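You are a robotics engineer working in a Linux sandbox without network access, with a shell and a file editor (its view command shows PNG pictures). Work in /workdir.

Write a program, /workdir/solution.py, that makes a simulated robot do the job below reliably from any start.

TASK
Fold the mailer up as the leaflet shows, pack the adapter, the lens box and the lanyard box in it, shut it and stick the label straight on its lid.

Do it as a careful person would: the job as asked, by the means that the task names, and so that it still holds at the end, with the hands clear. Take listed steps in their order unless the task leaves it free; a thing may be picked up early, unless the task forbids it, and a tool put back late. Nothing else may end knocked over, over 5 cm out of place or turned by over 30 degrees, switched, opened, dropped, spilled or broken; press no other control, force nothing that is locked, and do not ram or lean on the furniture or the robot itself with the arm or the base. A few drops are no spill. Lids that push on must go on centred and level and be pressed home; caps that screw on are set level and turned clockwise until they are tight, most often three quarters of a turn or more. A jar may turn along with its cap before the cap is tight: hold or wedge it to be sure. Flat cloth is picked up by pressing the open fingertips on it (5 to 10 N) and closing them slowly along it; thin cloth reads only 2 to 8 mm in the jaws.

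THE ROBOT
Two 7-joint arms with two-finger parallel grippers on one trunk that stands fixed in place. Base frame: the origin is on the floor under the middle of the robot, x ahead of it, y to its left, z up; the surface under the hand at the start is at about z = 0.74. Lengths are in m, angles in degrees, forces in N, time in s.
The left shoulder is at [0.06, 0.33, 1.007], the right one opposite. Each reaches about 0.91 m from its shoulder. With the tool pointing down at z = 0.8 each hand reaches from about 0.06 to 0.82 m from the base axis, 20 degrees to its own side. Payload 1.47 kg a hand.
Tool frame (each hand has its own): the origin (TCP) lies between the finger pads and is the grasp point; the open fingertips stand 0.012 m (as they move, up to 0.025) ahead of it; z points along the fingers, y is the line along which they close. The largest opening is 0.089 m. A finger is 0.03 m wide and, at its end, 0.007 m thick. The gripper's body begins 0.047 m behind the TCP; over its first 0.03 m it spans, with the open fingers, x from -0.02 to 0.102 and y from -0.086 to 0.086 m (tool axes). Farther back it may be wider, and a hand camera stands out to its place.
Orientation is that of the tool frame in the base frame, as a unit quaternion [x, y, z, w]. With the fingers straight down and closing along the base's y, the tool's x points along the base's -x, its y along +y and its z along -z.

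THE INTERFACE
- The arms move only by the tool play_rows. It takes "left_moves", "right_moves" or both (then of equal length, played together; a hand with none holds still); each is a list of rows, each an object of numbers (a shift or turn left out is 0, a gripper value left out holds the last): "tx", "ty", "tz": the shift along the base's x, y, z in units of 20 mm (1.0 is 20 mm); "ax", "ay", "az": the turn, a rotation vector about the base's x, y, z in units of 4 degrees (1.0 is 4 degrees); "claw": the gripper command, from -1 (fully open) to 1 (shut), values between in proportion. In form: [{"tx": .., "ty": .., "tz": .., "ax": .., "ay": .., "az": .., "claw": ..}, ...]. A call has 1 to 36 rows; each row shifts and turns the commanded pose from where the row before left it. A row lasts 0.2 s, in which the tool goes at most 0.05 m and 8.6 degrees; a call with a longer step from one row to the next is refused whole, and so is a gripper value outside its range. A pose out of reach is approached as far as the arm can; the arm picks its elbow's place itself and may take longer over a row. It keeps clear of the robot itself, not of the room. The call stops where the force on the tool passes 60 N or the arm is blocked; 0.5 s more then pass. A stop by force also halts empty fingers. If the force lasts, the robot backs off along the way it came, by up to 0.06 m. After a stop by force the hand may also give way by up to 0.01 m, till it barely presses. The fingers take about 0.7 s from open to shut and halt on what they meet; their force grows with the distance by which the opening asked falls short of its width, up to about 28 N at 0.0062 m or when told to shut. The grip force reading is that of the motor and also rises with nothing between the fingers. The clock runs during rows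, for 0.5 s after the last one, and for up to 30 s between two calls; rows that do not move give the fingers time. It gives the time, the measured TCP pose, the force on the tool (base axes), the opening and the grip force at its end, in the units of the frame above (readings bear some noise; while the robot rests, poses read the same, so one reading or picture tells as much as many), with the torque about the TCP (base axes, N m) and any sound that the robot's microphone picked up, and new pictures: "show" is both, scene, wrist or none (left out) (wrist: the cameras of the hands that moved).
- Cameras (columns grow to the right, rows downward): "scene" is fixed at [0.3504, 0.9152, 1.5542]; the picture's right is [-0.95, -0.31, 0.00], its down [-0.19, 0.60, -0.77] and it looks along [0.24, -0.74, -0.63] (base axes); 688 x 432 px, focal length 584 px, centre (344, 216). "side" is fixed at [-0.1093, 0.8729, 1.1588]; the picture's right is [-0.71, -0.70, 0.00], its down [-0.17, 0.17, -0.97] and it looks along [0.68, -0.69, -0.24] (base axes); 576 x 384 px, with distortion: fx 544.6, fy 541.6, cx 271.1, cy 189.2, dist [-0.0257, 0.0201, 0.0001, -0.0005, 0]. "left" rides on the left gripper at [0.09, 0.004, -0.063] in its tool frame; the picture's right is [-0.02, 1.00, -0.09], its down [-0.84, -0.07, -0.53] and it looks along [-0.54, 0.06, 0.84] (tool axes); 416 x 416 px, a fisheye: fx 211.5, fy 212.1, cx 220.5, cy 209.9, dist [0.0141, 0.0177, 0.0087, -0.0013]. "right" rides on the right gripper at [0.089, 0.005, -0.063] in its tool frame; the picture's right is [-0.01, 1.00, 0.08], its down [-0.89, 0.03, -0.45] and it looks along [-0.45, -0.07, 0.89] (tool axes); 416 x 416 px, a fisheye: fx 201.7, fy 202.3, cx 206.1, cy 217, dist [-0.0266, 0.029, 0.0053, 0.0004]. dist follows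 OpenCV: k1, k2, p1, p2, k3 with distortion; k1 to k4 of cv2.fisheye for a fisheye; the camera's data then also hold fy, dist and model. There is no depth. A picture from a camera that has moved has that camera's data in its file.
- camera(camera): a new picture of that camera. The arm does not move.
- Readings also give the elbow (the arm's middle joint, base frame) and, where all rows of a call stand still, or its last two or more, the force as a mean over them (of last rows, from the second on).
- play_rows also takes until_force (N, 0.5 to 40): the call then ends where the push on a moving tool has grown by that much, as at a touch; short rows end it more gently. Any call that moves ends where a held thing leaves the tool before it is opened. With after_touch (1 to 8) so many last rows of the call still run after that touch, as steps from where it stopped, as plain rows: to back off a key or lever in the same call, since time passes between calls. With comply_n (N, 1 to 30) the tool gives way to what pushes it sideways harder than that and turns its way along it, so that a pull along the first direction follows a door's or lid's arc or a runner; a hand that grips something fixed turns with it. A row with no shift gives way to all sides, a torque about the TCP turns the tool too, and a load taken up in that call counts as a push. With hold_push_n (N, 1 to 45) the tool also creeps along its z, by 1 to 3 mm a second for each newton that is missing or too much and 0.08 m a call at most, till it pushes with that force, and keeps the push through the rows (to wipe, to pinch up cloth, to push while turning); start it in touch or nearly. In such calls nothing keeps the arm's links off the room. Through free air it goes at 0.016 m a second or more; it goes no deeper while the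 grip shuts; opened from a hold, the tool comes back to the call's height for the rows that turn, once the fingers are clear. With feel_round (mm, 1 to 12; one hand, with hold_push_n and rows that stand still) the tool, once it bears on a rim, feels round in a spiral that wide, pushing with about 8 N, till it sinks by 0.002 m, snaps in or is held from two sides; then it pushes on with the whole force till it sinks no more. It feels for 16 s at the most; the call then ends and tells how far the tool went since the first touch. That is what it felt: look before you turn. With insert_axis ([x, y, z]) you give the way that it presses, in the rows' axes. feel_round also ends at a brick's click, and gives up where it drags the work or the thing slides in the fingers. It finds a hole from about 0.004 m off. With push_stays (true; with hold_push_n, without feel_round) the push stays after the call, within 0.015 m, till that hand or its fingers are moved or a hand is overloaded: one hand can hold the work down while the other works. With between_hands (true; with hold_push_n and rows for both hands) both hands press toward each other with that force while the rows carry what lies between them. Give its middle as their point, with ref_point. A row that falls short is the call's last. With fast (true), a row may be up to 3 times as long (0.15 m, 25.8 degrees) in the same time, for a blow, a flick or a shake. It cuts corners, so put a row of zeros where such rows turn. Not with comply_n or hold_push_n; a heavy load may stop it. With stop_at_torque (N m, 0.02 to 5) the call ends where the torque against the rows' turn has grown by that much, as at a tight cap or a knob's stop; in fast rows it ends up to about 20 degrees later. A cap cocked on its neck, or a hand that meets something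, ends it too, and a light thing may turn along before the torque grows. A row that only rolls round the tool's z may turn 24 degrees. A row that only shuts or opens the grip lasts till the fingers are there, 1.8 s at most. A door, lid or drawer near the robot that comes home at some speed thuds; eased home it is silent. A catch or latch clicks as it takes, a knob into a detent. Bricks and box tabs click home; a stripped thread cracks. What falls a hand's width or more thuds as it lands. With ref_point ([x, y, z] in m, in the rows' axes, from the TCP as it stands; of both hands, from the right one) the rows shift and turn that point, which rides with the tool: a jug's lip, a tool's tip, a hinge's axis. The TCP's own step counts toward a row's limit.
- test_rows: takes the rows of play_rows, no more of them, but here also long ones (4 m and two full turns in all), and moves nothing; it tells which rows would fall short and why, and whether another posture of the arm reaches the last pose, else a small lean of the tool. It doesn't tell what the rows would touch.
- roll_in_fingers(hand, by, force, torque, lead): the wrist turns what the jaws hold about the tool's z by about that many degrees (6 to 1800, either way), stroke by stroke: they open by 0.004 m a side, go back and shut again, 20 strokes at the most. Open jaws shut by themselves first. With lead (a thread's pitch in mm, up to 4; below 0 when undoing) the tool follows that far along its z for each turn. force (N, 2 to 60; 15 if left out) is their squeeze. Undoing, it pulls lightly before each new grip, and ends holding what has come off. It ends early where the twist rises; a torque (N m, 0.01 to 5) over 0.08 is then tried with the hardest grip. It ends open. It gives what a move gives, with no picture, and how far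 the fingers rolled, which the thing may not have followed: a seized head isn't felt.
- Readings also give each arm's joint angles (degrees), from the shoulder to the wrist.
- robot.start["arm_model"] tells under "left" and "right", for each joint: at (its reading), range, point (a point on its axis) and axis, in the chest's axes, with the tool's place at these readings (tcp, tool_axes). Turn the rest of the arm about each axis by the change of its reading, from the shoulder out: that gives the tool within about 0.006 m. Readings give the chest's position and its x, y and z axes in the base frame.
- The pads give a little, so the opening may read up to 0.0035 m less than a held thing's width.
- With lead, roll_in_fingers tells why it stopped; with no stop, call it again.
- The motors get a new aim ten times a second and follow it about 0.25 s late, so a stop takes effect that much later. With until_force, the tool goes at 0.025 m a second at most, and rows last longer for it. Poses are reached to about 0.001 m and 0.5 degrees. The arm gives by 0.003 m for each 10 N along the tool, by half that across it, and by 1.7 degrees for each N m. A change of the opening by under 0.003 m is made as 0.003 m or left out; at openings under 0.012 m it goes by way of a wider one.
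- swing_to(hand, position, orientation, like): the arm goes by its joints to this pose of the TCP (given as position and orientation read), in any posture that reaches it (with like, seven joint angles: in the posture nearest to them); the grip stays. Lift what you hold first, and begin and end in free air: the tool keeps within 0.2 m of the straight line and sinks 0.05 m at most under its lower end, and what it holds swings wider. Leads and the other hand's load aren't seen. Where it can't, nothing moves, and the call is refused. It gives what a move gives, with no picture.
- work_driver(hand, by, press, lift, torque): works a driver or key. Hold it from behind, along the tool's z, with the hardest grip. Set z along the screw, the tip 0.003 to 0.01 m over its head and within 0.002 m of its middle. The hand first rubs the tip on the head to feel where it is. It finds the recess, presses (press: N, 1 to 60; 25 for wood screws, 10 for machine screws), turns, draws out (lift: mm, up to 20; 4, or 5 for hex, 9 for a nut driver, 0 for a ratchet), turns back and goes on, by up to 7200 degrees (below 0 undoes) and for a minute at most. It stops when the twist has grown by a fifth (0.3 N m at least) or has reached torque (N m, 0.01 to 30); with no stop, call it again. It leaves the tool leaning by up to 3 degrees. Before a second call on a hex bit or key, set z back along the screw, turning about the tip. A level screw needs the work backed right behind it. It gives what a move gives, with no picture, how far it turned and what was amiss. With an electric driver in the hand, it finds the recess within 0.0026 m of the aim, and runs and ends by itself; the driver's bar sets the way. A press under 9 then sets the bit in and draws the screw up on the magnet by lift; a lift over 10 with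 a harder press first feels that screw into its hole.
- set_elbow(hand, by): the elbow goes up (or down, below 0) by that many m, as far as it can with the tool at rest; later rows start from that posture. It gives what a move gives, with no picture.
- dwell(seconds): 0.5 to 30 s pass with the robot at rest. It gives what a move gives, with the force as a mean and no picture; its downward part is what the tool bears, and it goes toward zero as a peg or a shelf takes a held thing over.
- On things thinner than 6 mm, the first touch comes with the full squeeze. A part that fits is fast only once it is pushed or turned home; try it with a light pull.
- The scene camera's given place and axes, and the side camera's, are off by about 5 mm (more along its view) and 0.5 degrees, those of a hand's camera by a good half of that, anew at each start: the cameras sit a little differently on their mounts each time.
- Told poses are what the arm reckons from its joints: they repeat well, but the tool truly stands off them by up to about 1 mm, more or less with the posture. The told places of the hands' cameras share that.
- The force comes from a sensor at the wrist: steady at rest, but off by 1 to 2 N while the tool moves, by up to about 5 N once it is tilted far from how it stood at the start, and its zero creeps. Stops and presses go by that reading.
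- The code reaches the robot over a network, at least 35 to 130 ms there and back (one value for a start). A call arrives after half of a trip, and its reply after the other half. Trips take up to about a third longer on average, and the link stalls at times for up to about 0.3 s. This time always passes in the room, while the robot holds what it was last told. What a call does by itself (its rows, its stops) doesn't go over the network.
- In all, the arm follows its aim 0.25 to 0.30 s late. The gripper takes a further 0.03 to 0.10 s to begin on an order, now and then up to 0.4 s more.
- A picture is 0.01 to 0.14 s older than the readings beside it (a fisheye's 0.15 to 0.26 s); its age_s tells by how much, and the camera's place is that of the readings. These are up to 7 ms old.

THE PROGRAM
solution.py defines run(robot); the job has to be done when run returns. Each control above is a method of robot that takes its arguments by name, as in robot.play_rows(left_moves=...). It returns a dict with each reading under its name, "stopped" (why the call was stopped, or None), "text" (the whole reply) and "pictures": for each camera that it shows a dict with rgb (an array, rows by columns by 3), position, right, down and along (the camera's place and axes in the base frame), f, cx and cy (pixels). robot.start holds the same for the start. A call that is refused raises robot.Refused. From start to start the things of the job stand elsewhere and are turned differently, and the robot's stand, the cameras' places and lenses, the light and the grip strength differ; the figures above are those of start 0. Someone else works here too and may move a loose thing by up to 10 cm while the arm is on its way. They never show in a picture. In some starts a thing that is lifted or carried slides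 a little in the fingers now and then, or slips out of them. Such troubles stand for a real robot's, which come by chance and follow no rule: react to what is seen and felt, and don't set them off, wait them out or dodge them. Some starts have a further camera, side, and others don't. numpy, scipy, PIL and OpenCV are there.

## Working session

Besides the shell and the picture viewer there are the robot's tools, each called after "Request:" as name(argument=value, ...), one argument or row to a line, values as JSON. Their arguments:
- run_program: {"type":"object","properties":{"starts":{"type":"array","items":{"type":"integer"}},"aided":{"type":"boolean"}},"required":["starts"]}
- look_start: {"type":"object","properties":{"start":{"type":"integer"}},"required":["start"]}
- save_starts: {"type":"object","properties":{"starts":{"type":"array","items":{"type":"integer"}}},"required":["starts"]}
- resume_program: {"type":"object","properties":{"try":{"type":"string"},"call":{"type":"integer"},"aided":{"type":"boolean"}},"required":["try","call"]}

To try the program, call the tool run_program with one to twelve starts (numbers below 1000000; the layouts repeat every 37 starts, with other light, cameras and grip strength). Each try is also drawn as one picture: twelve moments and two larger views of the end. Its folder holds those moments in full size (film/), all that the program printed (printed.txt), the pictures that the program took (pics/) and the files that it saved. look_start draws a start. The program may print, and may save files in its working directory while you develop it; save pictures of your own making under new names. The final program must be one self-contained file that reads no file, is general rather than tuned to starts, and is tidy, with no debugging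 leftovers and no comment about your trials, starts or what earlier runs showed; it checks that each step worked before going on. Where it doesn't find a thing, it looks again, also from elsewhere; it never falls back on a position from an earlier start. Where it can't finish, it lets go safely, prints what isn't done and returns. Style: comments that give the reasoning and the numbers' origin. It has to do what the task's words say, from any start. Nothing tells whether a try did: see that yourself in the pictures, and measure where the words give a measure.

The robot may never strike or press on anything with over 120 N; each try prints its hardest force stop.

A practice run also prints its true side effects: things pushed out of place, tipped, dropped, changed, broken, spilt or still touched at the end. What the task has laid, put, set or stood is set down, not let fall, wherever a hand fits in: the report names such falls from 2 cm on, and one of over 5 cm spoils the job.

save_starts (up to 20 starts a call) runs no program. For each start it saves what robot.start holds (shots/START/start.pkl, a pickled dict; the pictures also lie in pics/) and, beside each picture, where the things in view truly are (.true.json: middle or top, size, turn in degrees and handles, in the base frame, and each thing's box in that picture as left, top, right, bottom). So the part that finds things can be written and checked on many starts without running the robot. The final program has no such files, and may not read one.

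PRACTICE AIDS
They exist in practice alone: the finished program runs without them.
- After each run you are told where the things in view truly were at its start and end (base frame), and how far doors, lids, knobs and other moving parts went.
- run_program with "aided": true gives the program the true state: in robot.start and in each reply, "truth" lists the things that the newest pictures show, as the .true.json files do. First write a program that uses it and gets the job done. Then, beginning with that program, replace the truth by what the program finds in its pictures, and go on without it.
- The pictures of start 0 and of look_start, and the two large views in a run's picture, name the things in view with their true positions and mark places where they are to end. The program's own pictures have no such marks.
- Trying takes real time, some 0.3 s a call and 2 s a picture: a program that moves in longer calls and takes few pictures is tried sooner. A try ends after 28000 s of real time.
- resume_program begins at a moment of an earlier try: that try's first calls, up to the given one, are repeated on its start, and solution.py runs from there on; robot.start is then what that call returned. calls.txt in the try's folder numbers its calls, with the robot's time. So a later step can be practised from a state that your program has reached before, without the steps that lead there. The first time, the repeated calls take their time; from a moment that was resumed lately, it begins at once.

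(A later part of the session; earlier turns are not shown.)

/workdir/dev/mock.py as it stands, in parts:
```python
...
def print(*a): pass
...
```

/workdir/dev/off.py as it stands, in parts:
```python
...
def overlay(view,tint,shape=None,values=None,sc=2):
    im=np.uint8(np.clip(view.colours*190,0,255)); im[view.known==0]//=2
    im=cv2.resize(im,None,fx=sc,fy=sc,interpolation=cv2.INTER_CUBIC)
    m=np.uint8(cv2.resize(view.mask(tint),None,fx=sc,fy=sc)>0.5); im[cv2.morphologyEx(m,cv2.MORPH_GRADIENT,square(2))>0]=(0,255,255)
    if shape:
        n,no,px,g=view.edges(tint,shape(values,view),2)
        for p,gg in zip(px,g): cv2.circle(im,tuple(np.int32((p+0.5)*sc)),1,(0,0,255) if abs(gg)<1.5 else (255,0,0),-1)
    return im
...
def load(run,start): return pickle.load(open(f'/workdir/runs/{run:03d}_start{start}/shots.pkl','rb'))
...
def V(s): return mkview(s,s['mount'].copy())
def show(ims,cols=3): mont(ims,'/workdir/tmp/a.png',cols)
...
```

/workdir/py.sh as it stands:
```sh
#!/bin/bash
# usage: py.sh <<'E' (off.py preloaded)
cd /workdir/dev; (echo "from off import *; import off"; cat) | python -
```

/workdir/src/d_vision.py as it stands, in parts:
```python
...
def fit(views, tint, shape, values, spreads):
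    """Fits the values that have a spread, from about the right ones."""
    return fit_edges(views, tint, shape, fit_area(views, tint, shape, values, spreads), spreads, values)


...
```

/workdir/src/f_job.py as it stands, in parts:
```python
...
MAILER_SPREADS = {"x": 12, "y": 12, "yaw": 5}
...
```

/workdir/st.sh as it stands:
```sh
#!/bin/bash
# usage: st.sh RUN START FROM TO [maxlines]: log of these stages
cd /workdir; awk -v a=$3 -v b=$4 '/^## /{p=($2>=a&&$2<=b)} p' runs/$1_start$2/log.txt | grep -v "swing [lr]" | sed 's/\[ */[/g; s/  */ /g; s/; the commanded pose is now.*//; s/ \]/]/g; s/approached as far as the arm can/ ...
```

```bash
cd /workdir; sed -n '/^class Folding/,$p' src/f_job.py
```

```text
class Folding(Bench):
    """A crease comes to rest at a little over half the angle to which it was
    bent, so what is to stand upright by itself is bent far over and held."""

    def on_face(self, side, angles, panel, u, v, tool, **details):
        """The shut fingertips against the outer face of a folded panel."""
        normal = panel_poses(angles)[panel][0] @ UP
        return self.at(side, folded(angles, panel, u, v, -CARD / 2), tool, corner=normal, **details)

    def pressing(self, side, u, v, force, lean=12, opening=0.0):
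        """Waypoints that set the fingertips down softly and hold the card there."""
        above = partial(self.at, side, tool=aim(0, lean), opening=opening, corner=DOWN)
        return [above((u, v, CARD + 14)), above((u, v, CARD + 3), rows=2), above((u, v, CARD - 2), rows=3),
                above((u, v, CARD), push=force, rows=4)]

    def tipped(self, side, way, degrees, pivot=115):
        """A waypoint that goes along as the mailer is tipped toward that side."""
        point, tipping = self.frame.point((side * pivot, 0, 0)), turn(self.frame.axes[:, 1], side * degrees)
        return way._replace(position=point + tipping @ (way.position - point), tool=tipping @ way.tool)

    def pinch_blank(self, side, wall, camera):
        """Takes an inner side wall by its edges. Returns how to place that grip."""
        def jaws(z=0.0, opening=76.0, frame=None, **details):
            way = self.at(side, (wall * PINCH_U, 0, z), aim(camera), 84, frame or self.frame, **details)
            return way._replace(opening=opening)

        for _ in range(3):  # the blank may be moved while the hand is on its way
            above = jaws(105, OPEN)
            self.travel(side, above)
            self.locate(side)
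            if np.linalg.norm(jaws(105).position - above.position) < 10:
                break
        idle = self.hands.force(HAND[side])[2]
        self.go(side, [jaws(90, OPEN), jaws(12, OPEN)])
        for z in (-1.5, -3, -4.5):  # the thin edges are safe only between tips that bear on the table
            self.go(side, [jaws(z, OPEN, rows=4), stay(0.6), jaws(z), PAUSE]); self.note('pinch', side)
            if self.hands.force(HAND[side])[2] > idle + 2.5:
                break
        check(80 < self.hands.opening(HAND[side]) < 86.5, "the blank's side wall is not in the jaws")
        return jaws

    def place_blank(self):
        """Drags the blank to where both hands have room, facing the robot."""
        for _ in range(6):
            carry = self.plan.next_carry(self.frame)
            if carry is None:
                self.place = self.frame
                return
            pinch, frames = carry
            planned, jaws = self.frame, self.pinch_blank(*pinch)
            if np.linalg.norm(self.frame.origin - planned.origin) < 15:
                # Should it slip out, the hand stops, and it lies about there.
                hand = HAND[pinch.side]
                self.hands.move({hand: [jaws(3)] + [jaws(4, frame=frame) for frame in frames[1:]]}, carrying=True)
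                self.mailer.update(values_of(min(frames, key=lambda frame: np.linalg.norm(
                    jaws(4, frame=frame).position - self.hands.position(hand)))))
            self.go(pinch.side, [self.shifted(pinch.side, 3 * DOWN), PAUSE, Way(opening=OPEN),
                                 self.shifted(pinch.side, 12 * UP, rows=2), jaws(125, OPEN)])
            self.locate(pinch.side)
            self.park(pinch.side)
        raise Trouble("the blank does not follow the hand")

    def strayed(self, allowed=20):
        """Whether a corner of the base is that far from where it is meant to be."""
        return np.linalg.norm(self.frame.point(BASE) - self.place.point(BASE), axis=1).max() > allowed

    def face(self, side, *creases):
        """One hand looks at its side of the mailer while the other stands by.
        A mailer that has strayed is brought back by its front wall, or as a blank."""
        for _ in range(3):
            self.travel(-side, self.aside(-side))
            self.station(side)
            view = self.locate(side, "front", "back", "lid", *creases)
            if not self.strayed():
                return view
            if self.mailer["front"] < UPRIGHT:
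                self.park(-1)
                self.park(1)
                self.place_blank()
            else:
                self.shift_box(-side, self.hold(-side))
        raise Trouble("the mailer does not stay in its place")

    def shift_box(self, side, grip):
        self.mailer.update(values_of(self.place))
        self.go(side, [grip._replace(position=grip.position + 2 * UP), self.rim_grip(side, lift=2, rows=8)],
                [Way(), self.at(-side, (200, 0, 125), aim(180, 30), rows=8)], carrying=True)
        self.release(side, self.rim_grip(side))

    def roomy_side(self):
        """The hand with more room between its shoulder and the front wall."""
        return 1 if self.place.point((0, -250, 0))[1] > 0 else -1

    def raise_front(self):
        """One hand lifts its side of the blank, so that the other can take
        the front wall by its faces and turn it up against the table."""
        def astride(angle, opening=0.0, back=0.0, **details):
            tool = aim(180, 0, max(angle, 48) - 90)
            rim = folded({"front": angle}, "front", -30, -HALF_V - WALL, -CARD / 2)
            return self.at(side, rim + (26 - back) * tool[:, 2], tool, opening, pad=FORWARD, **details)

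        def lifted(way, degrees=20):
            return self.tipped(side, way, degrees, HALF_U)

        side = self.roomy_side()
        self.face(side)
        if self.mailer["front"] > RAISED:
            return
        jaws = self.pinch_blank(-side, -side, 90 - 90 * side)
        self.go(-side, [lifted(jaws(degrees / 2), degrees) for degrees in arc(0, 20, 5)], carrying=True)
        self.travel(side, lifted(astride(0, 64, 70)))
        self.go(side, [lifted(astride(0, 64, rows=5)), PAUSE]
                + [lifted(astride(angle, 64 - 1.2 * angle)) for angle in arc(0, 48, 8)] + [lifted(astride(48))])
        self.go(side, [lifted(astride(48), degrees) for degrees in arc(20, 0, 2.5)],
                [lifted(jaws(degrees / 2 + 1), degrees) for degrees in arc(20, 0, 2.5)]); self.note('down', side)
        self.go(-side, [jaws(1, OPEN), jaws(12, OPEN, rows=2), jaws(100, OPEN),
                        self.at(-side, (225, 0, 130), aim(180, 30), OPEN)])
        self.go(side, [astride(angle) for angle in arc(48, 100, 8)] + [stay(1.6)]
                + [astride(angle) for angle in arc(100, 56, 8)]
                + [Way(opening=30), astride(56, 30, 70)._replace(opening=None)])
        self.mailer["front"] = 52.0
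        self.locate(-side, "front")
        check(self.mailer["front"] > RAISED, "the front wall has not come up")

    def crease_front(self):
        """The ears stop the wall at about 145 degrees, which leaves it at 83."""
        def against(angle, lean, radius, **details):
            return self.on_face(side, {"front": angle}, "front", 35, -HALF_V - radius, aim(90, 0, -lean), **details)

        side = self.roomy_side()
        self.face(side)
        hold, ready = self.pressing(-side, 45, 25, vec(0, -4, -35), 20), self.at(side, (35, -115, 70), aim(90, 0, -40))
        self.travel(-side, self.at(-side, (90, 25, 100), aim(0, 20)))
        self.travel(side, ready)
        self.go(side, [self.at(side, (35, -104, 22), aim(90, 0, -40))], [self.at(-side, (45, 25, 70), aim(0, 20))] + hold)
        self.go(side, [against(angle, 40, 44) for angle in arc(36, 110, 14)]
                + [against(125, 32, 47), against(138, 25, 50),
                   against(142, 25, 50, push=vec(0, 9, -30), rows=3), stay(4)]); self.note('pressed', side)
        self.go(side, [against(138, 25, 50, rows=2), against(110, 30, 50), against(80, 35, 50), ready])
        self.go(-side, hold[1::-1] + [self.at(-side, (60, 0, 90), aim(0, 15)), self.aside(-side)])
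        self.mailer["front"] = 82.0
        self.station(side)
        self.locate(side, "front")
        check(self.mailer["front"] > UPRIGHT, "the front wall does not stay up")

    def rim_grip(self, side, opening=0.0, lift=0.0, **details):
        """The jaws astride the front wall, above what is packed."""
        u, z, lean = (30, 38, 2) if self.packed else (45, 25, 15)
        return self.at(side, (u, -HALF_V - 0.5, z + lift), aim(0, lean, -1), opening, **details)

    def hold(self, side):
        """Takes the front wall and bears down on it. Returns the grip."""
        self.go(side, [self.at(side, (60, -60, 105), aim(0, 10), 32), self.rim_grip(side, 32, 55),
                       self.rim_grip(side, 32, rows=3), self.rim_grip(side), self.rim_grip(side, push=7 * DOWN)])
        return self.rim_grip(side)

    def release(self, side, grip, opening=32, back=60):
        self.go(side, [grip._replace(rows=2), Way(opening=opening), Way(grip.position - back * grip.tool[:, 2])])

    def aside(self, side):
        """Where a hand waits to hold the front wall."""
        return self.at(side, (190, -70, 130), aim(0, 10), 32)

    def crank(self, angle, radius=162, u=55, lean=(53, -3), camera=180, **details):
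        """The left fingertips behind the back wall, lid and tuck, which turn as one."""
        return self.on_face(-1, {"back": angle}, "back", u, HALF_V + radius, aim(camera, *lean), **details)

    def raise_back(self):
        """Tipping the blank lifts its left side, so that a finger gets under the tuck.
        It stays there afterwards, or the lid's weight might rock the blank back."""
        grip, hold = self.hold(1), self.pressing(1, 45, -16, 30 * DOWN)
        tool = aim(115, 53, -7)  # the hand's narrow side passes the wing
        self.go(1, [self.tipped(1, grip._replace(rows=5), 17)],
                [self.at(-1, (190, 160, 130), aim(140, 40)), self.at(-1, (150, 225, 100), tool)])
        self.go(-1, [self.at(-1, (u, 230, z), tool, rows=2) for u, z in ((110, 52), (78, 26), (58, 17))]); self.note('under', -1)
        # The finger levels out as it takes the weight, or the tuck would slide off it.
        self.go(1, [grip._replace(rows=6)], [self.at(-1, (44, 224, 42), aim(120, 72, -7), rows=6)])
        self.release(1, grip)
        self.go(1, [self.at(1, (45, -12, 75), aim(0, 12), rows=3)] + hold); self.note('held', -1)
        self.go(-1, [self.crank(30, 172, 48, (64, -5), 140), self.crank(42, 164, 52, (56, -4), 165)]
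                + [self.crank(angle) for angle in arc(45, 95)] + [stay(3)]); self.note('up', -1)
        self.go(-1, [self.crank(angle) for angle in arc(95, 32, 14)])
        self.go(1, hold[1::-1] + [self.at(1, (150, -5, 50), aim(0, 12))])
        self.mailer["back"] = 42.0
        self.station(1)
        self.locate(1, "back", "lid")
        check(self.mailer["back"] > 28, "the back wall has not come up")

    def fold_back(self):
        """The lid swings over the base, so the right hand holds the blank by its
        side wall. The last push wedges the blank forward: it is made near to that
        hand, whose jaws are open so that the blank can't turn under them."""
        crank = self.crank
        self.face(-1)
        if self.mailer["back"] < 30:
            self.raise_back()
        else:
            self.go(-1, [crank(self.mailer["back"] - 12, u=u) for u in (185, 55)])
        hold = self.pressing(1, 190, 0, vec(0, 5, -35), 12, 62)
        self.travel(1, self.at(1, (190, 0, 100), aim(0, 12), 62), 120)
        self.go(1, hold); self.note('held', -1)
        self.go(-1, [crank(angle) for angle in arc(self.mailer["back"] - 12, 95)]
                + [crank(110, 160, 50, (50, 8)), crank(122, 150, 45, (42, 12)), crank(129, 95, 15, (28, 14)),
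                   crank(132, 70, -25, (25, 12)), crank(136, 50, -45, (27, 7)),
                   crank(142, 50, -45, (27, 7), push=vec(0, -9, -30), rows=3), stay(4)]); self.note('pressed', -1)
        self.go(-1, [crank(136, 50, -45, (27, 7), rows=2), self.at(-1, (-25, 70, 55), aim(180, 38, 5), rows=3),
                     self.at(-1, (30, 130, 70), aim(180, 45), rows=3), self.at(-1, (190, 130, 100), aim(180, 35))])
        self.go(1, hold[1::-1] + [self.at(1, (200, 0, 90), aim(0, 12), 62), self.aside(1)])
        self.mailer.update(back=82.0, lid=0.0)
        self.station(-1)
        self.locate(-1, "back", "lid")
        check(self.mailer["back"] > UPRIGHT, "the back wall does not stay up")

    def fold_ears(self, side):
        """Sweeps each ear in to about 150 degrees. The back wall yields by
        some degrees under that push, and the finger follows it."""
        give = 40 * cos(self.mailer["back"])
        front, behind, back = aim(180, 35), aim(205, 50, -15), aim(165, 55, -15)

        def tips(tool, *places, z=26):
            return [self.at(side, (u, v, z), tool) for u, v in places]

        self.go(side, tips(front, (130, -88), z=80) + tips(front, (122, -88)))
        self.go(side, tips(front, (122, -35), (114, -21), (95, -16), (79, -18), (73, -25)) + [stay(2.4)], stride=18); self.note('front ear', side)
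        self.go(side, tips(front, (125, -22)) + tips(behind, (146, 0), (146, 92), z=52) + tips(behind, (124, 92)))
        self.go(side, tips(behind, (122, 35), (114, 22)) + tips(back, (95, 15), (79, 19 + give), (72, 26 + give))
                + [stay(2.4)], stride=18); self.note('back ear', side)
        self.go(side, tips(back, (90, 22), (125, 22)) + [self.at(side, (190, 0, 110), aim(180, 30))])
        self.station(side)
        ears = [f"{HAND[side]} {end} ear" for end in ("front", "back")]
        self.mailer.update(dict.fromkeys(ears, 85.0))
        view = self.locate(side, "front", "back", "lid")
        print("ears", [flap_angle(view, self.mailer, ear) for ear in ears])
        check(min(flap_angle(view, self.mailer, ear) for ear in ears) > 68, "an ear does not stay in")

    def raise_side(self, side, grip, walls):
        """Tipping the mailer lifts the side wall, so that a finger gets under it."""
        def lifting(u, z, lean, **details):
            tool = aim(180, lean)
            return self.at(side, vec(u, -10, z) - FINGER[0] * tool[:, 0], tool, **details)

        self.go(side, [lifting(245, 120, 53)], [self.tipped(-side, grip._replace(rows=5), 17)])
        self.go(side, [lifting(225, 85, 53, rows=2), lifting(180, 62, 53, rows=3)]); self.note('under', side)
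        self.go(side, [lifting(172, 62, 53, rows=5), lifting(148, 82, 50, rows=2), lifting(90, 102, 40, rows=3), stay(2)],
                [grip._replace(rows=5), self.hands.pushing(HAND[-side], grip, 8 * DOWN)]); self.note('90', side)
        self.go(side, [lifting(160, 95, 35), self.at(side, (200, 0, 125), aim(180, 30))])
        self.mailer.update(zip(walls, (40.0, 0.0, 0.0)))
        self.locate(side, "front", "back", "lid", *walls)
        check(self.mailer[walls[0]] > 20, "the side wall has not come up")

    def hold_back(self, side):
        """Reaches in over the flat ear and under the wing, takes the back wall
        by its end and sets it up. Under 82 degrees its ear is in the side wall's
        way, and over 90 the wing is. Returns the grip."""
        def jaws(angle, back=0.0, opening=0.0, **details):
            tool = turn((1, 0, 0), angle - 90) @ aim(180, 65)
            tip = folded({"back": angle}, "back", 77, HALF_V + 35)
            return self.at(side, tip - back * tool[:, 2], tool, opening, **details)

        now = partial(jaws, self.mailer["back"])
        self.go(side, [self.aside(side)])
        self.travel(side, now(80, 46), 130)
        self.go(side, [now(0, 46, rows=5), now(), PAUSE, PAUSE, now(push=7 * DOWN, rows=2)]); self.note('on', side)
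        self.go(side, [jaws(angle, push=7 * DOWN, rows=2) for angle in arc(self.mailer["back"], 87, 6)]); self.note('upright', side)
        self.mailer["back"] = 87.0
        self.locate(-side, "front", "back", "lid", HAND[-side] + " outer")
        check(self.mailer["back"] > 81, "the back wall does not come upright")
        return jaws(87)

    def roll_side(self, side, walls):
        """The inner pad leads the wall's end over the ears and down inside;
        the jaws squeeze the double wall and drag its tab into the base's slot,
        and a press from above clicks it home.
        A wall that has sprung out again is curled, and the outer pad brings it up."""
        def astride(u, z, opening, lean=0, pad=INWARD, **details):
            return self.at(side, (u, -6, z), aim(-90, lean) @ turn((0, 1, 0), -8), opening, pad=pad, **details)

        if self.mailer[walls[1]] + self.mailer[walls[2]] < 45:
            under = np.clip(self.mailer[walls[0]] - 12, 14, 30)  # the back ear may have pushed it down
            over = [astride(HALF_U + 135, 66, 56), astride(HALF_U + 132, 120 * sin(under), 56),
                    astride(HALF_U + 110 * cos(under), 120 * sin(under), 56)]
            over += [astride(u, z, 56) for u, z in ((175, 74), (140, 95), (107, 103), (72, 92))]
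            over += [astride(53, 66, 56, -4, rows=3), astride(53, 50, 52, -9, rows=2)]
        else:
            over = [astride(*place, pad=-INWARD, rows=2) for place in (
                (180, 100, 70, 48), (180, 42, 70, 48), (96, 43, 70, 48), (96, 43, 62, 30), (96, 44, 52, 8))]
        clicks = self.clicks_before.setdefault(side, self.hands.clicks)
        self.go(side, [self.at(side, (215, -15, 100), aim(180)), over[0]])
        self.mailer.update(zip(walls, (50.0, 45.0, 55.0)))
        self.go(side, over, stride=18); self.note('45', side)
        self.go(side, [astride(57, 30, 46, -14)], stride=12); self.note('130', side)
        self.go(side, [astride(69, 21, 34, -14), astride(79, 22, 19, -9), astride(87.5, 26, 6, -2), PAUSE,
                       astride(87.5, 10, 6, -2, rows=6), PAUSE], stride=5); self.note('seat', side)
        self.go(side, [astride(87.5, 20, 6, -2, rows=2), astride(76, 22, 30, rows=2), astride(76, 75, 30), astride(88, 75, 0, -8),
                       astride(88, 63, 0, -8, rows=2), astride(88, 62, 0, -8, push=18 * DOWN, rows=4), stay(2),
                       astride(88, 75, 0, -8, rows=3), astride(110, 120, 0)]); self.note('home', side)
        check(self.hands.clicks > clicks, "the side wall's tab has not clicked home")
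        self.mailer.update(dict.fromkeys(walls + [f"{HAND[side]} {end} ear" for end in ("front", "back")], 90.0))
        self.go(side, [self.at(side, (190, -20, 140), aim(-120))])
        self.station(side)

    def fold_side(self, side):
        """Until the first side holds it, the back wall has to be held upright."""
        first, walls = side < 0, [f"{HAND[side]} {part}" for part in ("outer", "top", "inner")]
        self.face(side, *walls)
        grip = self.hold(-side)
        if sum(self.mailer[wall] for wall in walls) < 17:
            self.fold_ears(side)
            self.raise_side(side, grip, walls)
        if not first:
            self.roll_side(side, walls)
            self.release(-side, grip)
            self.go(-side, [self.aside(-side)])
            return
        self.place = self.plan.box_place(self.frame)
        if self.strayed(10):
            self.shift_box(-side, grip)
        else:
            self.release(-side, grip)
        self.locate(side, "front", "back", "lid", *walls)
        grip = self.hold_back(-side)
        self.roll_side(side, walls)
        self.release(-side, grip, 46, 80)

    def fold_wing(self, side):
        """One finger sweeps the wing forward and round until the jaws pinch it
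        against the lid, which that push draws forward from its rest."""
        def jaws(u, v, z=80, lean=60, opening=45, **details):
            return self.at(side, (u, v, z), aim(180, lean), opening, pad=FORWARD, **details)

        self.face(side)
        grip, wing = self.hold(-side), f"{HAND[side]} wing"
        behind = folded(self.mailer, "lid", 0, 140)[1] + 32
        self.go(side, [jaws(185, 50, 100, 50), jaws(165, behind, 84), jaws(120, behind)])
        self.go(side, [jaws(120, 26), jaws(113, 14), jaws(98, 16, 90, 65), jaws(76, 22, 101, 70, 40),
                       jaws(58, 28, 106, 75, 28), jaws(50, 36, 106, 75, 16), jaws(48, 38, 106, 75, 13), stay(3)], stride=12); self.note('swept', side)
        self.go(side, [jaws(58, 20, 106, 75, 40), jaws(90, 18, 106, 70), jaws(190, 10, 110, 50),
                       self.at(side, (200, 0, 125), aim(180, 30))], stride=25)
        self.mailer[wing] = 92.0
        view = self.locate(side, "back", "lid")
        print("wing", flap_angle(view, self.mailer, wing))
        self.release(-side, grip)
        self.go(-side, [self.at(-side, (60, -70, 120), aim(0, 10), 32), self.aside(-side)])
        check(flap_angle(view, self.mailer, wing) > 85, "the wing does not stay in")

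    def backstop(self):
        """The right fingertips behind the back wall, so that the box can't tip or slide back."""
        tool = aim(90, 52, 18)
        return [self.at(1, (190, 65, 120), tool), self.at(1, (130, 78, 70), tool),
                self.at(1, (45, 62, 24), tool, corner=FORWARD),
                self.at(1, (25, HALF_V - 1, 20), tool, corner=FORWARD, rows=3)]

    def set_backstop(self):
        self.travel(1, self.backstop()[0])
        self.station(-1)
        self.locate(-1, "back", "lid", "tuck")
        self.go(1, self.backstop())

    def crease_tuck(self):
        """Takes the tuck from its side and turns it; the lid follows on its spring."""
        def pinch(lid, tuck, opening=0.0, u=62, v=226, back=90, **details):
            angles = {"back": back, "lid": lid, "tuck": tuck}
            tool = panel_poses(angles)["tuck"][0] @ np.array([[0, 0, -1], [-1, 0, 0], [0, 1, 0]])
            return self.at(-1, folded(angles, "tuck", u, v), tool, opening, **details)

        self.face(-1, "tuck")
        self.set_backstop()
        now = partial(pinch, self.mailer["lid"], self.mailer["tuck"], back=self.mailer["back"])
        self.travel(-1, self.at(-1, (190, 40, 220), aim(0, 80)))
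        self.go(-1, [now(45, 130), now(45, rows=3), now()]); self.note('pinched', -1)
        self.go(-1, [pinch(angle / 6, angle) for angle in arc(self.mailer["tuck"], 95, 8)]
                + [pinch(angle, 95) for angle in arc(16, 25, 8)] + [stay(2)]); self.note('tuck', -1)
        self.go(-1, [pinch(angle, 120 - angle) for angle in arc(25, 50, 5)] + [stay(2)]); self.note('lid', -1)
        self.go(-1, [pinch(30, 56, rows=4), pinch(30, 56, 36), pinch(30, 56, 36, 62, 272, rows=2),
                     pinch(30, 56, 36, 130, 280), self.at(-1, (200, -40, 170), aim(0, 60))])
        self.mailer.update(lid=24.0, tuck=51.0)
        self.go(1, self.backstop()[::-1])
        self.station(-1)
        self.locate(-1, "back", "lid", "tuck")
        check(self.mailer["tuck"] > 35, "the tuck does not stay bent")

    def tuck_in(self):
        """With the jaws astride the lid's corner, the front finger steers the
        tuck behind the front wall; then the back one presses the lid down."""
        def astride(lid, tuck, down, lean, opening, clear=0.0, **details):
            angles = {"back": 90, "lid": max(lid, self.mailer["lid"]), "tuck": max(tuck, self.mailer["tuck"])}
            spot = folded(angles, "tuck", 0, 194.5 + down, -CARD / 2 - clear)
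            return self.at(-1, spot, aim(180, 0, lean), opening, pad=FORWARD, **details)

        def on_lid(lid, opening, lean, **details):
            spot = folded({"back": 90, "lid": lid}, "lid", 0, 156.5, -CARD / 2)
            return self.at(-1, spot, aim(180, 0, lean), opening, pad=-FORWARD, **details)

        self.set_backstop()
        self.go(-1, [self.at(-1, (110, -20, 175), aim(180, 15), 60), astride(26, 52, 39, 0, 60, 18),
                     astride(33, 58, 40, 0, 56, rows=3), PAUSE]); self.note('on', -1)
        self.go(-1, [astride(39, 72, 39, 0, 54), astride(42, 87, 38, 0, 54), astride(44, 103, 37, -2, 50),
                     astride(46, 120, 36, -11, 41), PAUSE], stride=6); self.note('114', -1)
        self.go(-1, [astride(54, 120, 36, -19, 41), astride(62, 118, 35, -24, 41), PAUSE], stride=6); self.note('in', -1)
        self.go(-1, [on_lid(68, 41, -17), on_lid(74, 42, -10), on_lid(80, 46, -4), on_lid(93, 46, 0), PAUSE], stride=4); self.note('down', -1)
        self.go(-1, [on_lid(80, 46, 0, rows=2), self.at(-1, (0, -28, 165), aim(180), 46)],
                [stay(1)] + self.backstop()[::-1])
        self.mailer.update(back=91.0, lid=85.0, tuck=92.0)

    def tucked(self):
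        """The tuck is some 25 mm deep in the mailer, and stays, with the lid at 70 degrees."""
        self.station(-1)
        self.locate(-1, "lid", "tuck", enough=1)
        return self.mailer["lid"] > 66

    def shut_lid(self):
        """The last look is from behind, where a front edge that is still up stands out against the table."""
        if self.mailer["lid"] < 35 or not self.tucked():
            self.tuck_in()
            check(self.tucked(), "the tuck has not stayed in")
        above = partial(self.at, -1, tool=aim(90))
        self.travel(-1, above((0, -24, 115)), 125)
        self.go(-1, [above((0, -24, 92)), above((0, -24, BOX_TOP - 3), rows=8),
                     above((0, -24, BOX_TOP - 3), push=12 * DOWN, rows=3), stay(4)]); self.note('home', -1)
        pressed = self.hands.fingertips("left")[2] - self.table
        self.go(-1, [above((0, -24, 70), rows=3), above((0, -24, 115)), above((0, 0, 125))])
        self.mailer.update(lid=88.0, tuck=90.0)
        self.locate(-1, "lid")
        check(pressed < BOX_TOP + 2 and self.mailer["lid"] > 83, "the lid is not down")
```

```bash
cd /workdir; sed -n '/def box_place/,$p' src/e_plan.py;  ./py.sh <<'E'
ims=[]
sh=[s for s in load(80,24) if s['n']==522][0]; v=V(sh)
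m={**sh['prior']}; f=fit([v],'card',mailer_shape,m,{**MAILER_SPREADS,'lid':8,'tuck':8}); print(f.values['lid'],f.match); ims.append(overlay(v,'card',mailer_shape,f.values)[30:630,130:730])
f=fit([v],'card',mailer_shape,{**m,'lid':0},{**MAILER_SPREADS,'lid':8,'tuck':8}); print(f.values['lid'],f.match,sh['T']['mailer lid']); 
sh=[s for s in load(80,22) if 376<s['n']<388][-1]; v=V(sh); ims.append(overlay(v,'lens box')[130:730,130:730])
show(ims,2)
E
```

```text
    def box_place(self, frame):
        return self.frame(np.argmin(self.work_cost(BOX_WORK) + self.distance(frame) / 40), frame.origin[2])

    def free_spot(self, mailer):
        """A clear place on the table to the mailer's left, in easy reach."""
        spot, reach = np.zeros((1, 3)), np.hypot(self.x - self.shoulders[-1][0], self.y - self.shoulders[-1][1])
        beside = -mailer.local(np.stack([self.x, self.y, 0 * self.x], axis=-1))[..., 0]
        cost = (lack(self.room(self.low, spot), 50) + lack(self.room(self.tall, spot), 120) + lack(beside, 200)
                + lack(self.room(self.table, spot), 40) + ((reach - 560) / 40) ** 2)
        return self.frame(np.argmin(cost), mailer.origin[2]).origin

    def _strain(self, pinch):
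        """What it costs to hold the blank so at each pose."""
        u, outward = pinch.wall * PINCH_U, cos(pinch.camera)
        back = self._to_shoulder(pinch.side, u, 0)
        reach = np.hypot(*back)
        # The wrist's last joint meets its stops when the camera points at the shoulder.
        off_stop = np.abs(wrap(self.yaw + pinch.camera - heading(*back)))
        hand = np.vstack([area(u - 25, u + 25, -86, 86), [(u + 110 * outward, 0, 0)]])
        return (lack(2 * (REACH - reach), 36) + lack(reach, 280) + lack(3 * off_stop, 75)
                + lack(self.room(self.tall, hand), 20) + lack(self.room(self.low, area(u - 15, u + 15, -52, 52)), 15))

    def next_carry(self, frame):
        """The pinch and the poses of the first leg of the cheapest way to the
        work place, or None once the blank lies there. The graph has a layer of
        poses for each pinch, joined by a first one in which the blank lies free."""
        cost, start = self.work_cost(FLAT_WORK) + 0.01 * self.work_cost(BOX_WORK), np.argmin(self.distance(frame))
        if cost.flat[start] < cost.min() + 0.7:
            return None
        crowding = (1 + lack(self.room(self.low, BLANK), 20) ** 2
                    + lack(self.room(self.table, area(-60, 60, 0, 110)), 20) ** 2)
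        pinches = [Pinch(*each) for each in product(HAND, HAND, (0, 180))]
        free, links = np.arange(cost.size).reshape(cost.shape), []
        for layer, pinch in enumerate(pinches, 1):
            nodes, strain = free + layer * cost.size, self._strain(pinch) ** 2
            usable, toll = strain < 200, crowding + strain
            links.append((20 + 5 * strain[usable], free[usable], nodes[usable]))
            for axis in range(3):
                joined = usable & np.roll(usable, 1, axis)
                if axis < 2:  # only the yaw wraps round
                    joined[(slice(None),) * axis + (0,)] = False
                links.append(((toll + np.roll(toll, 1, axis))[joined], nodes[joined], np.roll(nodes, 1, axis)[joined]))
        tolls, *ends = map(np.concatenate, zip(*links))
        graph = sparse.csr_matrix((tolls, ends), shape=[(len(pinches) + 1) * cost.size] * 2)
        _, following = dijkstra(graph, directed=False, indices=np.argmin(cost), return_predecessors=True)
        leg = [following[start]]
        if leg[0] < 0:
            raise Trouble("no hand can bring the blank to a place to work at")
        while following[leg[-1]] >= cost.size:
            leg.append(following[leg[-1]])
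        return pinches[leg[0] // cost.size - 1], [self.frame(node % cost.size, frame.origin[2]) for node in leg]
84.95646079721021 0.9101796407185628
12.641955413106032 0.9690721649484536 {'name': 'mailer lid', 'centre': [0.518, -0.105, 0.803], 'moves': 'turns', 'axis': [-0.04, -1.0, 0.0], 'pivot': [0.563, -0.107, 0.805], 'now': 91.4, 'shut_open': [90.0, 0.0]}
```

View /workdir/tmp/a.png

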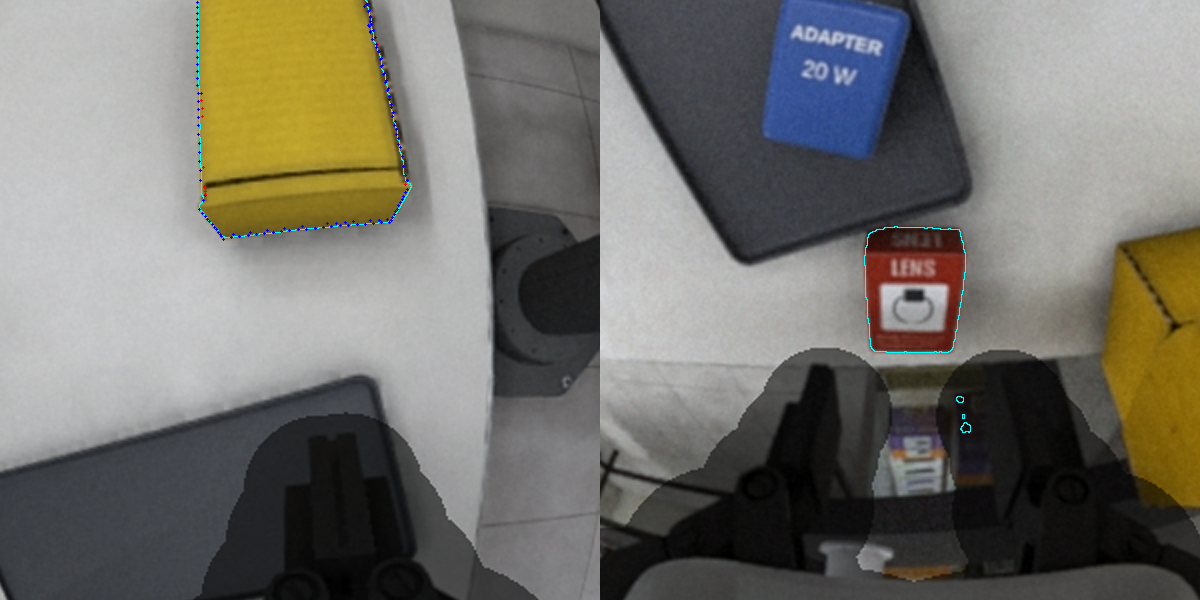

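```bash
cd /workdir; grep -n "def lack" -A4 src/e_plan.py; ./st.sh 080 22 5 6 70 | grep -E "##|TROUB| (45|130|seat|home|upright|90|under) |click" | sed 's/ d\[[^]]*\]//' | cut -c1-150 | head -30; echo;  ./st.sh 080 24 5 6 70 | grep -E -A1 "##|TROUB| (45|130|seat|home|upright|90|under) |click" | grep -v "^--" | sed 's/ d\[[^]]*\]//' | cut -c1-150 | head -34
```

```text
9:def lack(room, wanted):
10-    """A cost that rises as the room falls short of what is wanted."""
11-    return (np.maximum(wanted - room, 0) / 10) ** 2
12-
13-
## 5 fold the left side call 160 t=315
 180 under L [-194 -11 49] w0.0 [0 0 0] t17 RFE=-26 RO=10 
 182 90 L [-101 -10 91] w0.0 [-1 0 0] R [44 -47 24] w2.9 [1 -1 11] t0 LBE=89 LFE=89 LO=90 RFE=-26 
 196 upright R [73 47 36] w2.9 [-1 1 10] t0 B=87 RFE=-26 
 201 45 L [-79 -6 54] w53.6 [0 0 0] R [73 47 36] w2.9 [1 0 11] t0 LBE=70 LO=19 LT=6 
 203 130 L [-80 -6 36] w46.4 [1 0 2] R [73 47 36] w2.9 [2 0 9] t0 LBE=71 LO=19 LT=6 
 205 seat L [-92 -8 9] w6.4 [0 0 1] R [72 47 36] w2.9 [0 0 11] t0 LI=-1 LO=29 LT=6 
 207 home L [-112 -7 119] w0.0 [0 0 0] R [73 47 36] w2.9 [1 0 10] t0 LI=-1 RFE=-26 
TROUBLE Trouble("the side wall's tab has not clicked home")
 235 upright R [75 48 35] w3.2 [0 1 2] t0 LI=-1 RFE=-26 
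 240 45 L [-78 -5 54] w53.9 [-1 1 2] R [76 48 35] w2.9 [1 0 5] t0 LBE=90 LFE=90 LI=11 LO=90 LT=97 
 242 130 L [-78 -5 36] w46.7 [0 1 3] t0 LBE=90 LFE=90 LI=41 LO=90 LT=98 
 244 seat L [-90 -1 26] w10.7 [-9 -7 27] R [75 47 35] w2.9 [0 1 7] t0 LBE=91 LFE=91 LI=109 LO=90 LT=70 
 246 home L [-110 -6 119] w0.0 [0 0 0] R [76 49 35] w2.9 [1 -1 9] t0 LI=98 LT=74 RFE=-26 
TROUBLE Trouble("the side wall's tab has not clicked home")
 273 upright R [76 48 36] w3.2 [-1 1 7] t0 LT=53 RFE=-26 
 278 45 L [-71 -5 46] w52.5 [-2 0 0] R [77 47 36] w2.9 [-1 1 7] t1 LO=87 LT=55 
 280 130 L [-79 -5 35] w45.2 [-1 0 1] R [77 48 36] w2.9 [-1 0 8] t0 LBE=89 LFE=89 LI=73 LO=88 LT=68 
 282 seat L [-90 -4 28] w9.6 [-12 -11 32] R [76 49 36] w3.2 [-1 1 7] t0 LBE=90 LFE=90 LI=111 LO=90 LT=69 
 [283] play_rows: ['heard: click']
 284 home L [-110 -8 118] w0.0 [0 0 0] R [76 48 36] w2.9 [0 0 8] t0 LO=90 LT=95 RFE=-26 
## 6 fold the right side call 289 t=556
 311 under R [194 -11 50] w0.0 [-1 0 0] t17 
 313 90 L [-46 -47 25] w2.9 [1 0 7] R [101 -12 92] w0.0 [-1 0 0] t0 RO=89 
 319 45 L [-46 -47 24] w2.9 [2 1 7] R [80 -7 54] w51.9 [0 0 2] t0 RBE=90 RFE=90 RI=10 RO=90 RT=99 
 321 130 L [-46 -47 24] w2.9 [0 0 7] R [79 -7 36] w47.3 [-1 -1 3] t0 RBE=90 RFE=90 RI=39 RO=90 RT=100 
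 323 seat L [-46 -47 24] w2.9 [1 1 7] R [88 -6 29] w13.3 [2 -16 41] t0 RBE=90 RFE=90 RI=103 RO=90 RT=71 
 325 home L [-46 -47 24] w2.9 [-2 -1 9] R [111 -8 119] w0.0 [-1 0 0] t0 RI=94 RT=76 
TROUBLE Trouble("the side wall's tab has not clicked home")
 346 45 L [-46 -47 25] w2.9 [0 -1 8] R [70 -7 48] w52.8 [0 0 0] t0 RBE=89 RFE=89 RO=87 RT=54 

## 5 fold the left side call 134 t=273
 138 loc l m0.74/146 mv [1 4 1] t0 LI=1(1) LO=0(-2) LT=1(2) RW=-5 F(81) B(86) lid(-4) 
 154 under L [-194 -6 50] w0.0 [0 0 0] t17 RO=11 
 156 90 L [-100 -8 92] w0.0 [0 0 0] R [44 -48 24] w2.6 [0 0 9] t0 LBE=89 LFE=89 LO=89 
 159 loc l m0.88/153 mv [-1 0 0] t0 B=75(77) F=88(86) LI=1(-0) LT=1(3) lid=1(-3) LO(45) 
 170 upright R [76 48 36] w3.3 [0 0 9] t0 B=87 lid=0 RW=-5 
 172 loc l m0.93/166 mv [1 1 0] t0 B=87(89) lid=0(-3) RW=-5 F(85) LO(39) 
 175 45 L [-79 -4 55] w52.5 [-1 0 2] R [76 48 36] w2.6 [0 0 10] t0 LBE=90 LFE=90 LI=10 LO=90 LT=98 RW=-5 
 177 130 L [-78 -3 37] w46.9 [0 1 4] R [76 48 36] w2.6 [-1 0 10] t0 LBE=90 LFE=90 LI=39 LO=90 LT=99 RW=-5 
 179 seat L [-88 -3 35] w12.9 [-8 -8 40] R [76 49 36] w3.3 [1 2 8] t0 LBE=90 LFE=90 LI=101 LO=90 LT=71 RW=-5 
 181 home L [-108 -3 119] w0.0 [0 0 0] R [76 48 36] w3.3 [-1 0 8] t0 LT=53 RW=-5 
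TROUBLE Trouble("the side wall's tab has not clicked home")
 182 fail L [-108 -3 119] w0.0 [0 0 0] R [76 48 36] w3.3 [-1 0 8] t0 LT=53 RW=-5 
 209 upright R [75 49 36] w3.3 [1 0 7] t0 LT=53 RW=-5 
 211 loc l m0.91/169 mv [-1 -1 0] t0 B=87(88) LT=53 lid=-0(-2) RW=-5 F(87) LO(49) 
 214 45 L [-75 -5 47] w52.5 [-2 0 0] R [75 49 37] w2.6 [0 0 8] t0 LO=82 LT=58 RW=-5 
 216 130 L [-81 -6 35] w45.2 [0 0 1] R [76 48 36] w3.3 [-2 1 9] t0 LI=74 LO=86 LT=69 RW=-5 
 [217] play_rows: ['heard: click']
 218 seat L [-90 -6 23] w9.6 [-3 -4 24] R [75 49 36] w3.3 [-1 1 8] t0 LBE=90 LFE=90 LI=100 LO=90 LT=80 RW=-5 
 220 home L [-113 -6 119] w0.0 [0 1 1] R [75 48 36] w2.6 [0 0 8] t1 LO=90 LT=94 RW=-5 
 limits LJ7=175
## 6 fold the right side call 225 t=436
 231 loc r m0.73/192 mv [-1 1 -1] t0 RI=1(1) RO=1(2) RT=1(2) RW=-5 F(87) B(87) lid(0) 
 247 under R [195 -11 50] w0.0 [0 0 0] t6 
 249 90 L [-48 -47 35] w3.3 [0 -1 21] R [95 -15 92] w0.0 [0 0 0] t2 RW=-5 
 252 loc r m0.80/173 mv [3 4 0] t2 B=90(90) F=89(87) lid=-0(1) RW=-5 RO(4) RT(-3) RI(-1) 
TROUBLE Trouble('the side wall has not come up')
 253 fail L [-47 -47 35] w3.3 [-1 -1 21] t2 RW=-5 
 284 under R [192 -11 50] w0.0 [0 0 0] t17 
 286 90 L [-47 -47 25] w2.6 [-1 -1 8] R [100 -12 92] w0.0 [0 0 -1] t0 RO=90 RW=-5 
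 289 loc r m0.80/172 mv [0 0 0] t0 B=90(89) F=89(88) lid=-0(0) RI=1(-4) RO(46) RT(1) 
 292 45 L [-47 -46 25] w2.6 [1 1 7] R [77 -6 54] w53.1 [0 0 1] t0 RBE=90 RFE=90 RI=9 RO=90 RT=98 
 294 130 L [-47 -47 25] w2.6 [-1 -1 8] R [77 -6 35] w45.9 [0 0 3] t0 RBE=90 RFE=90 RI=37 RO=90 RT=99 
 [295] play_rows: ['heard: click']
```

```bash
cd /workdir; ./st.sh 080 22 5 5 70 | grep -E "^ (18[3-9]|19[0-9]|2[12][0-9]|23[0-9]) loc|ears" | sed 's/ d\[[^]]*\]//' | cut -c1-150; ./st.sh 080 24 6 6 9 | cut -c1-150 | tail -7;  ./st.sh 080 22 14 14 30 | sed 's/ d\[[^]]*\]//' | cut -c1-130 | tail -12; sed -n 14,45p src/e_plan.py
```

```text
ears [86, 78]
 185 loc l m0.89/200 mv [-1 0 0] t0 B=73(73) F=89(87) LI=1(-1) LT=1(2) lid=-0(-0) RFE=-26 LO(46) 
 189 loc l m0.87/227 mv [0 -1 0] t0 B=73(73) F=87(86) LI=1(-1) LT=1(2) lid=-0(-1) RFE=-26 LO(45) 
 198 loc l m0.86/204 mv [3 -1 0] t0 B=87(87) lid=-0(-1) RFE=-26 F(85) LO(19) 
 223 loc l m0.86/251 mv [0 -2 0] t0 LBE=78 LI=-1(24) LO=29(31) LT=6(-21) RFE=-26 F(83) B(87) lid(-1) 
 227 loc l m0.90/215 mv [0 -2 0] t0 B=86(86) F=87(86) LI=-1(21) LT=6(-19) lid=-0(-1) RFE=-26 LO(32) 
 237 loc l m0.88/210 mv [1 -1 0] t0 B=87(87) LI=-1 lid=-0(-1) RFE=-26 F(86) LO(27) 
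 235 front ear L [-48 -47 24] w3.3 [-2 -2 10] R [71 -23 26] w0.0 [1 1 0] d[-3.3 1.2 0.3] t0 RFE=151 
 238 back ear L [-48 -46 24] w3.3 [0 1 7] R [70 26 26] w0.0 [0 -1 -1] d[-2.2 -0.7 -0.7] t0 RBE=157 RFE=86 RW=-5 
 244 loc r m0.83/159 mv [1 -1 0] d[-2.6 -0.4 0.1] t0 B=90(89) F=89(88) lid=-0(0) RW=-5 
ears [84, 86]
 247 under R [195 -11 50] w0.0 [0 0 0] d[5.4 -1.2 0.1] t6 
 249 90 L [-48 -47 35] w3.3 [0 -1 21] R [95 -15 92] w0.0 [0 0 0] d[-6.5 -4.6 0.1] t2 RW=-5 
 252 loc r m0.80/173 mv [3 4 0] d[-2.4 -0.4 -0.2] t2 B=90(90) F=89(87) lid=-0(1) RW=-5 RO(4) RT(-3) RI(-1) 
 648 home L [1 -21 86] w0.0 [-14 -12 54] t0 B=85 lid=79 RW=97 
 651 loc l m0.86/179 mv [-1 0 0] t0 lid=74(72) tuck=100 
TROUBLE Trouble('the lid is not down')
 652 fail L [0 1 123] w0.0 [0 0 0] t0 tuck=100 
 653 fail R [268 95 175] w15.9 [-1 0 0] t0 tuck=100 
 [660] play_rows: ['right hand out of reach, : row 3 (row 3: the arm is stretched; short by 0.008 m and 0.0 degrees)']
 [661] play_rows: ['right hand out of reach, : row 1 (row 1: the arm is stretched; short by 0.024 m and 0.0 degrees)']
 [662] play_rows: ['right hand out of reach, : row 1 (row 1: the arm is stretched; short by 0.028 m and 0.0 degrees)']
 666 loc l m0.86/305 mv [2 0 0] t0 lid=74(71) tuck=100(93) 
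 669 home L [2 -26 58] w0.0 [-5 -8 19] t0 lid=92 tuck=88 
 672 loc l m0.89/209 mv [-1 0 0] t0 lid=92(88) 
 limits RJ4min=20
REACH = 700.0  # from a shoulder to the wrist, with some bend left in the elbow
PINCH_U = 203.0  # here an inner side wall is narrow enough for the open jaws
BLANK = np.vstack([dotted(panel.outline, 40) for panel in PANELS.values()])
BASE = area(-HALF_U, HALF_U, -HALF_V, HALF_V)
# What the card and the hands sweep, in the mailer's frame: first within the
# height of the tray's things, then within that of the feeder; last, how far out
# the wrists go (side, u, v). There is not always room for all at once, so the mailer may
# shift once its left side wall is off the table.
FLAT_WORK = (np.vstack([BLANK, area(-165, -90, -105, 265), area(-218, 218, -52, 52)]),
             np.vstack([area(-300, -100, -120, 205), area(-220, -60, 205, 255), area(90, 235, -100, 90)]),
             [(-1, -305, 195), (1, 115, 25)])
BOX_WORK = (np.vstack([area(-165, 220, -55, 55), area(-150, 165, -105, 105)]),
            np.vstack([area(-250, 285, -115, 115), area(-130, 200, 115, 170)]),
            [(-1, 0, 0), (-1, -400, 100), (1, 245, 145), (1, 400, 100)])

# A hand that pinches the blank's wall on one side, its camera toward a heading.
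Pinch = namedtuple("Pinch", "side wall camera")


class Floorplan:
    """Chooses where the mailer is worked on, and how the blank gets there."""

    CELL, CORNER, CELLS = 3, vec(0, -750), (400, 500)
    X, Y, YAW = np.arange(390, 750, 15), np.arange(-330, 540, 15), np.arange(-180, 180, 7.5)

    def __init__(self, tray, tall, table, shoulders):
        """`tray` and `table` are points that span them; `tall` is a list of such."""
        self.shoulders = shoulders
        self.tall = self._distances(tall)
        self.low = np.minimum(self.tall, self._distances([tray]))
        self.table = -self._distances([table])
        self.x, self.y, self.yaw = np.meshgrid(self.X, self.Y, self.YAW, indexing="ij")
```

```bash
cd /workdir; ./st.sh 080 22 14 14 30 | sed 's/ d\[[^]]*\]//' | cut -c1-150 | head -17; ./py.sh <<'E'
sh=[s for s in load(80,22) if 618<s['n']<660]; print([s['n'] for s in sh])
show([s['picture']['rgb'] for s in sh][:3],3)
E
```

```text
## 14 shut the lid call 605 t=1100
 609 loc l m0.89/175 mv [0 0 0] t0 B(91) lid(26) tuck(45) 
 612 on L [3 -16 135] w57.1 [0 1 0] t0 lid=34 tuck=55 
 614 114 L [3 -12 94] w42.3 [-2 -4 5] t1 lid=49 tuck=111 
 [615] STOP stopped in row 3 (left hand): the held thing left the tool
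 617 in L [3 -17 75] w41.2 [0 -4 2] t0 lid=63 tuck=115 
 619 down L [3 -20 71] w49.9 [-1 4 15] t0 lid=72 tuck=103 
 [620] STOP stopped in row 3 (left hand): the held thing left the tool
 625 loc l m0.92/310 mv [-2 -3 -1] t0 lid(72) tuck(92) 
 628 home L [1 -21 85] w0.0 [-11 -7 49] t0 tuck=100 
 631 loc l m0.91/183 mv [-1 1 0] t0 lid=74(72) tuck=100 
TROUBLE Trouble('the lid is not down')
 632 fail L [0 0 124] w0.0 [0 0 0] t0 tuck=100 
 633 fail R [191 68 119] w0.0 [-1 0 0] t0 tuck=100 
 645 loc l m0.85/316 mv [1 0 0] t0 lid=74(71) tuck=100(93) 
 648 home L [1 -21 86] w0.0 [-14 -12 54] t0 B=85 lid=79 RW=97 
 651 loc l m0.86/179 mv [-1 0 0] t0 lid=74(72) tuck=100 
[625, 631, 645, 651]
```

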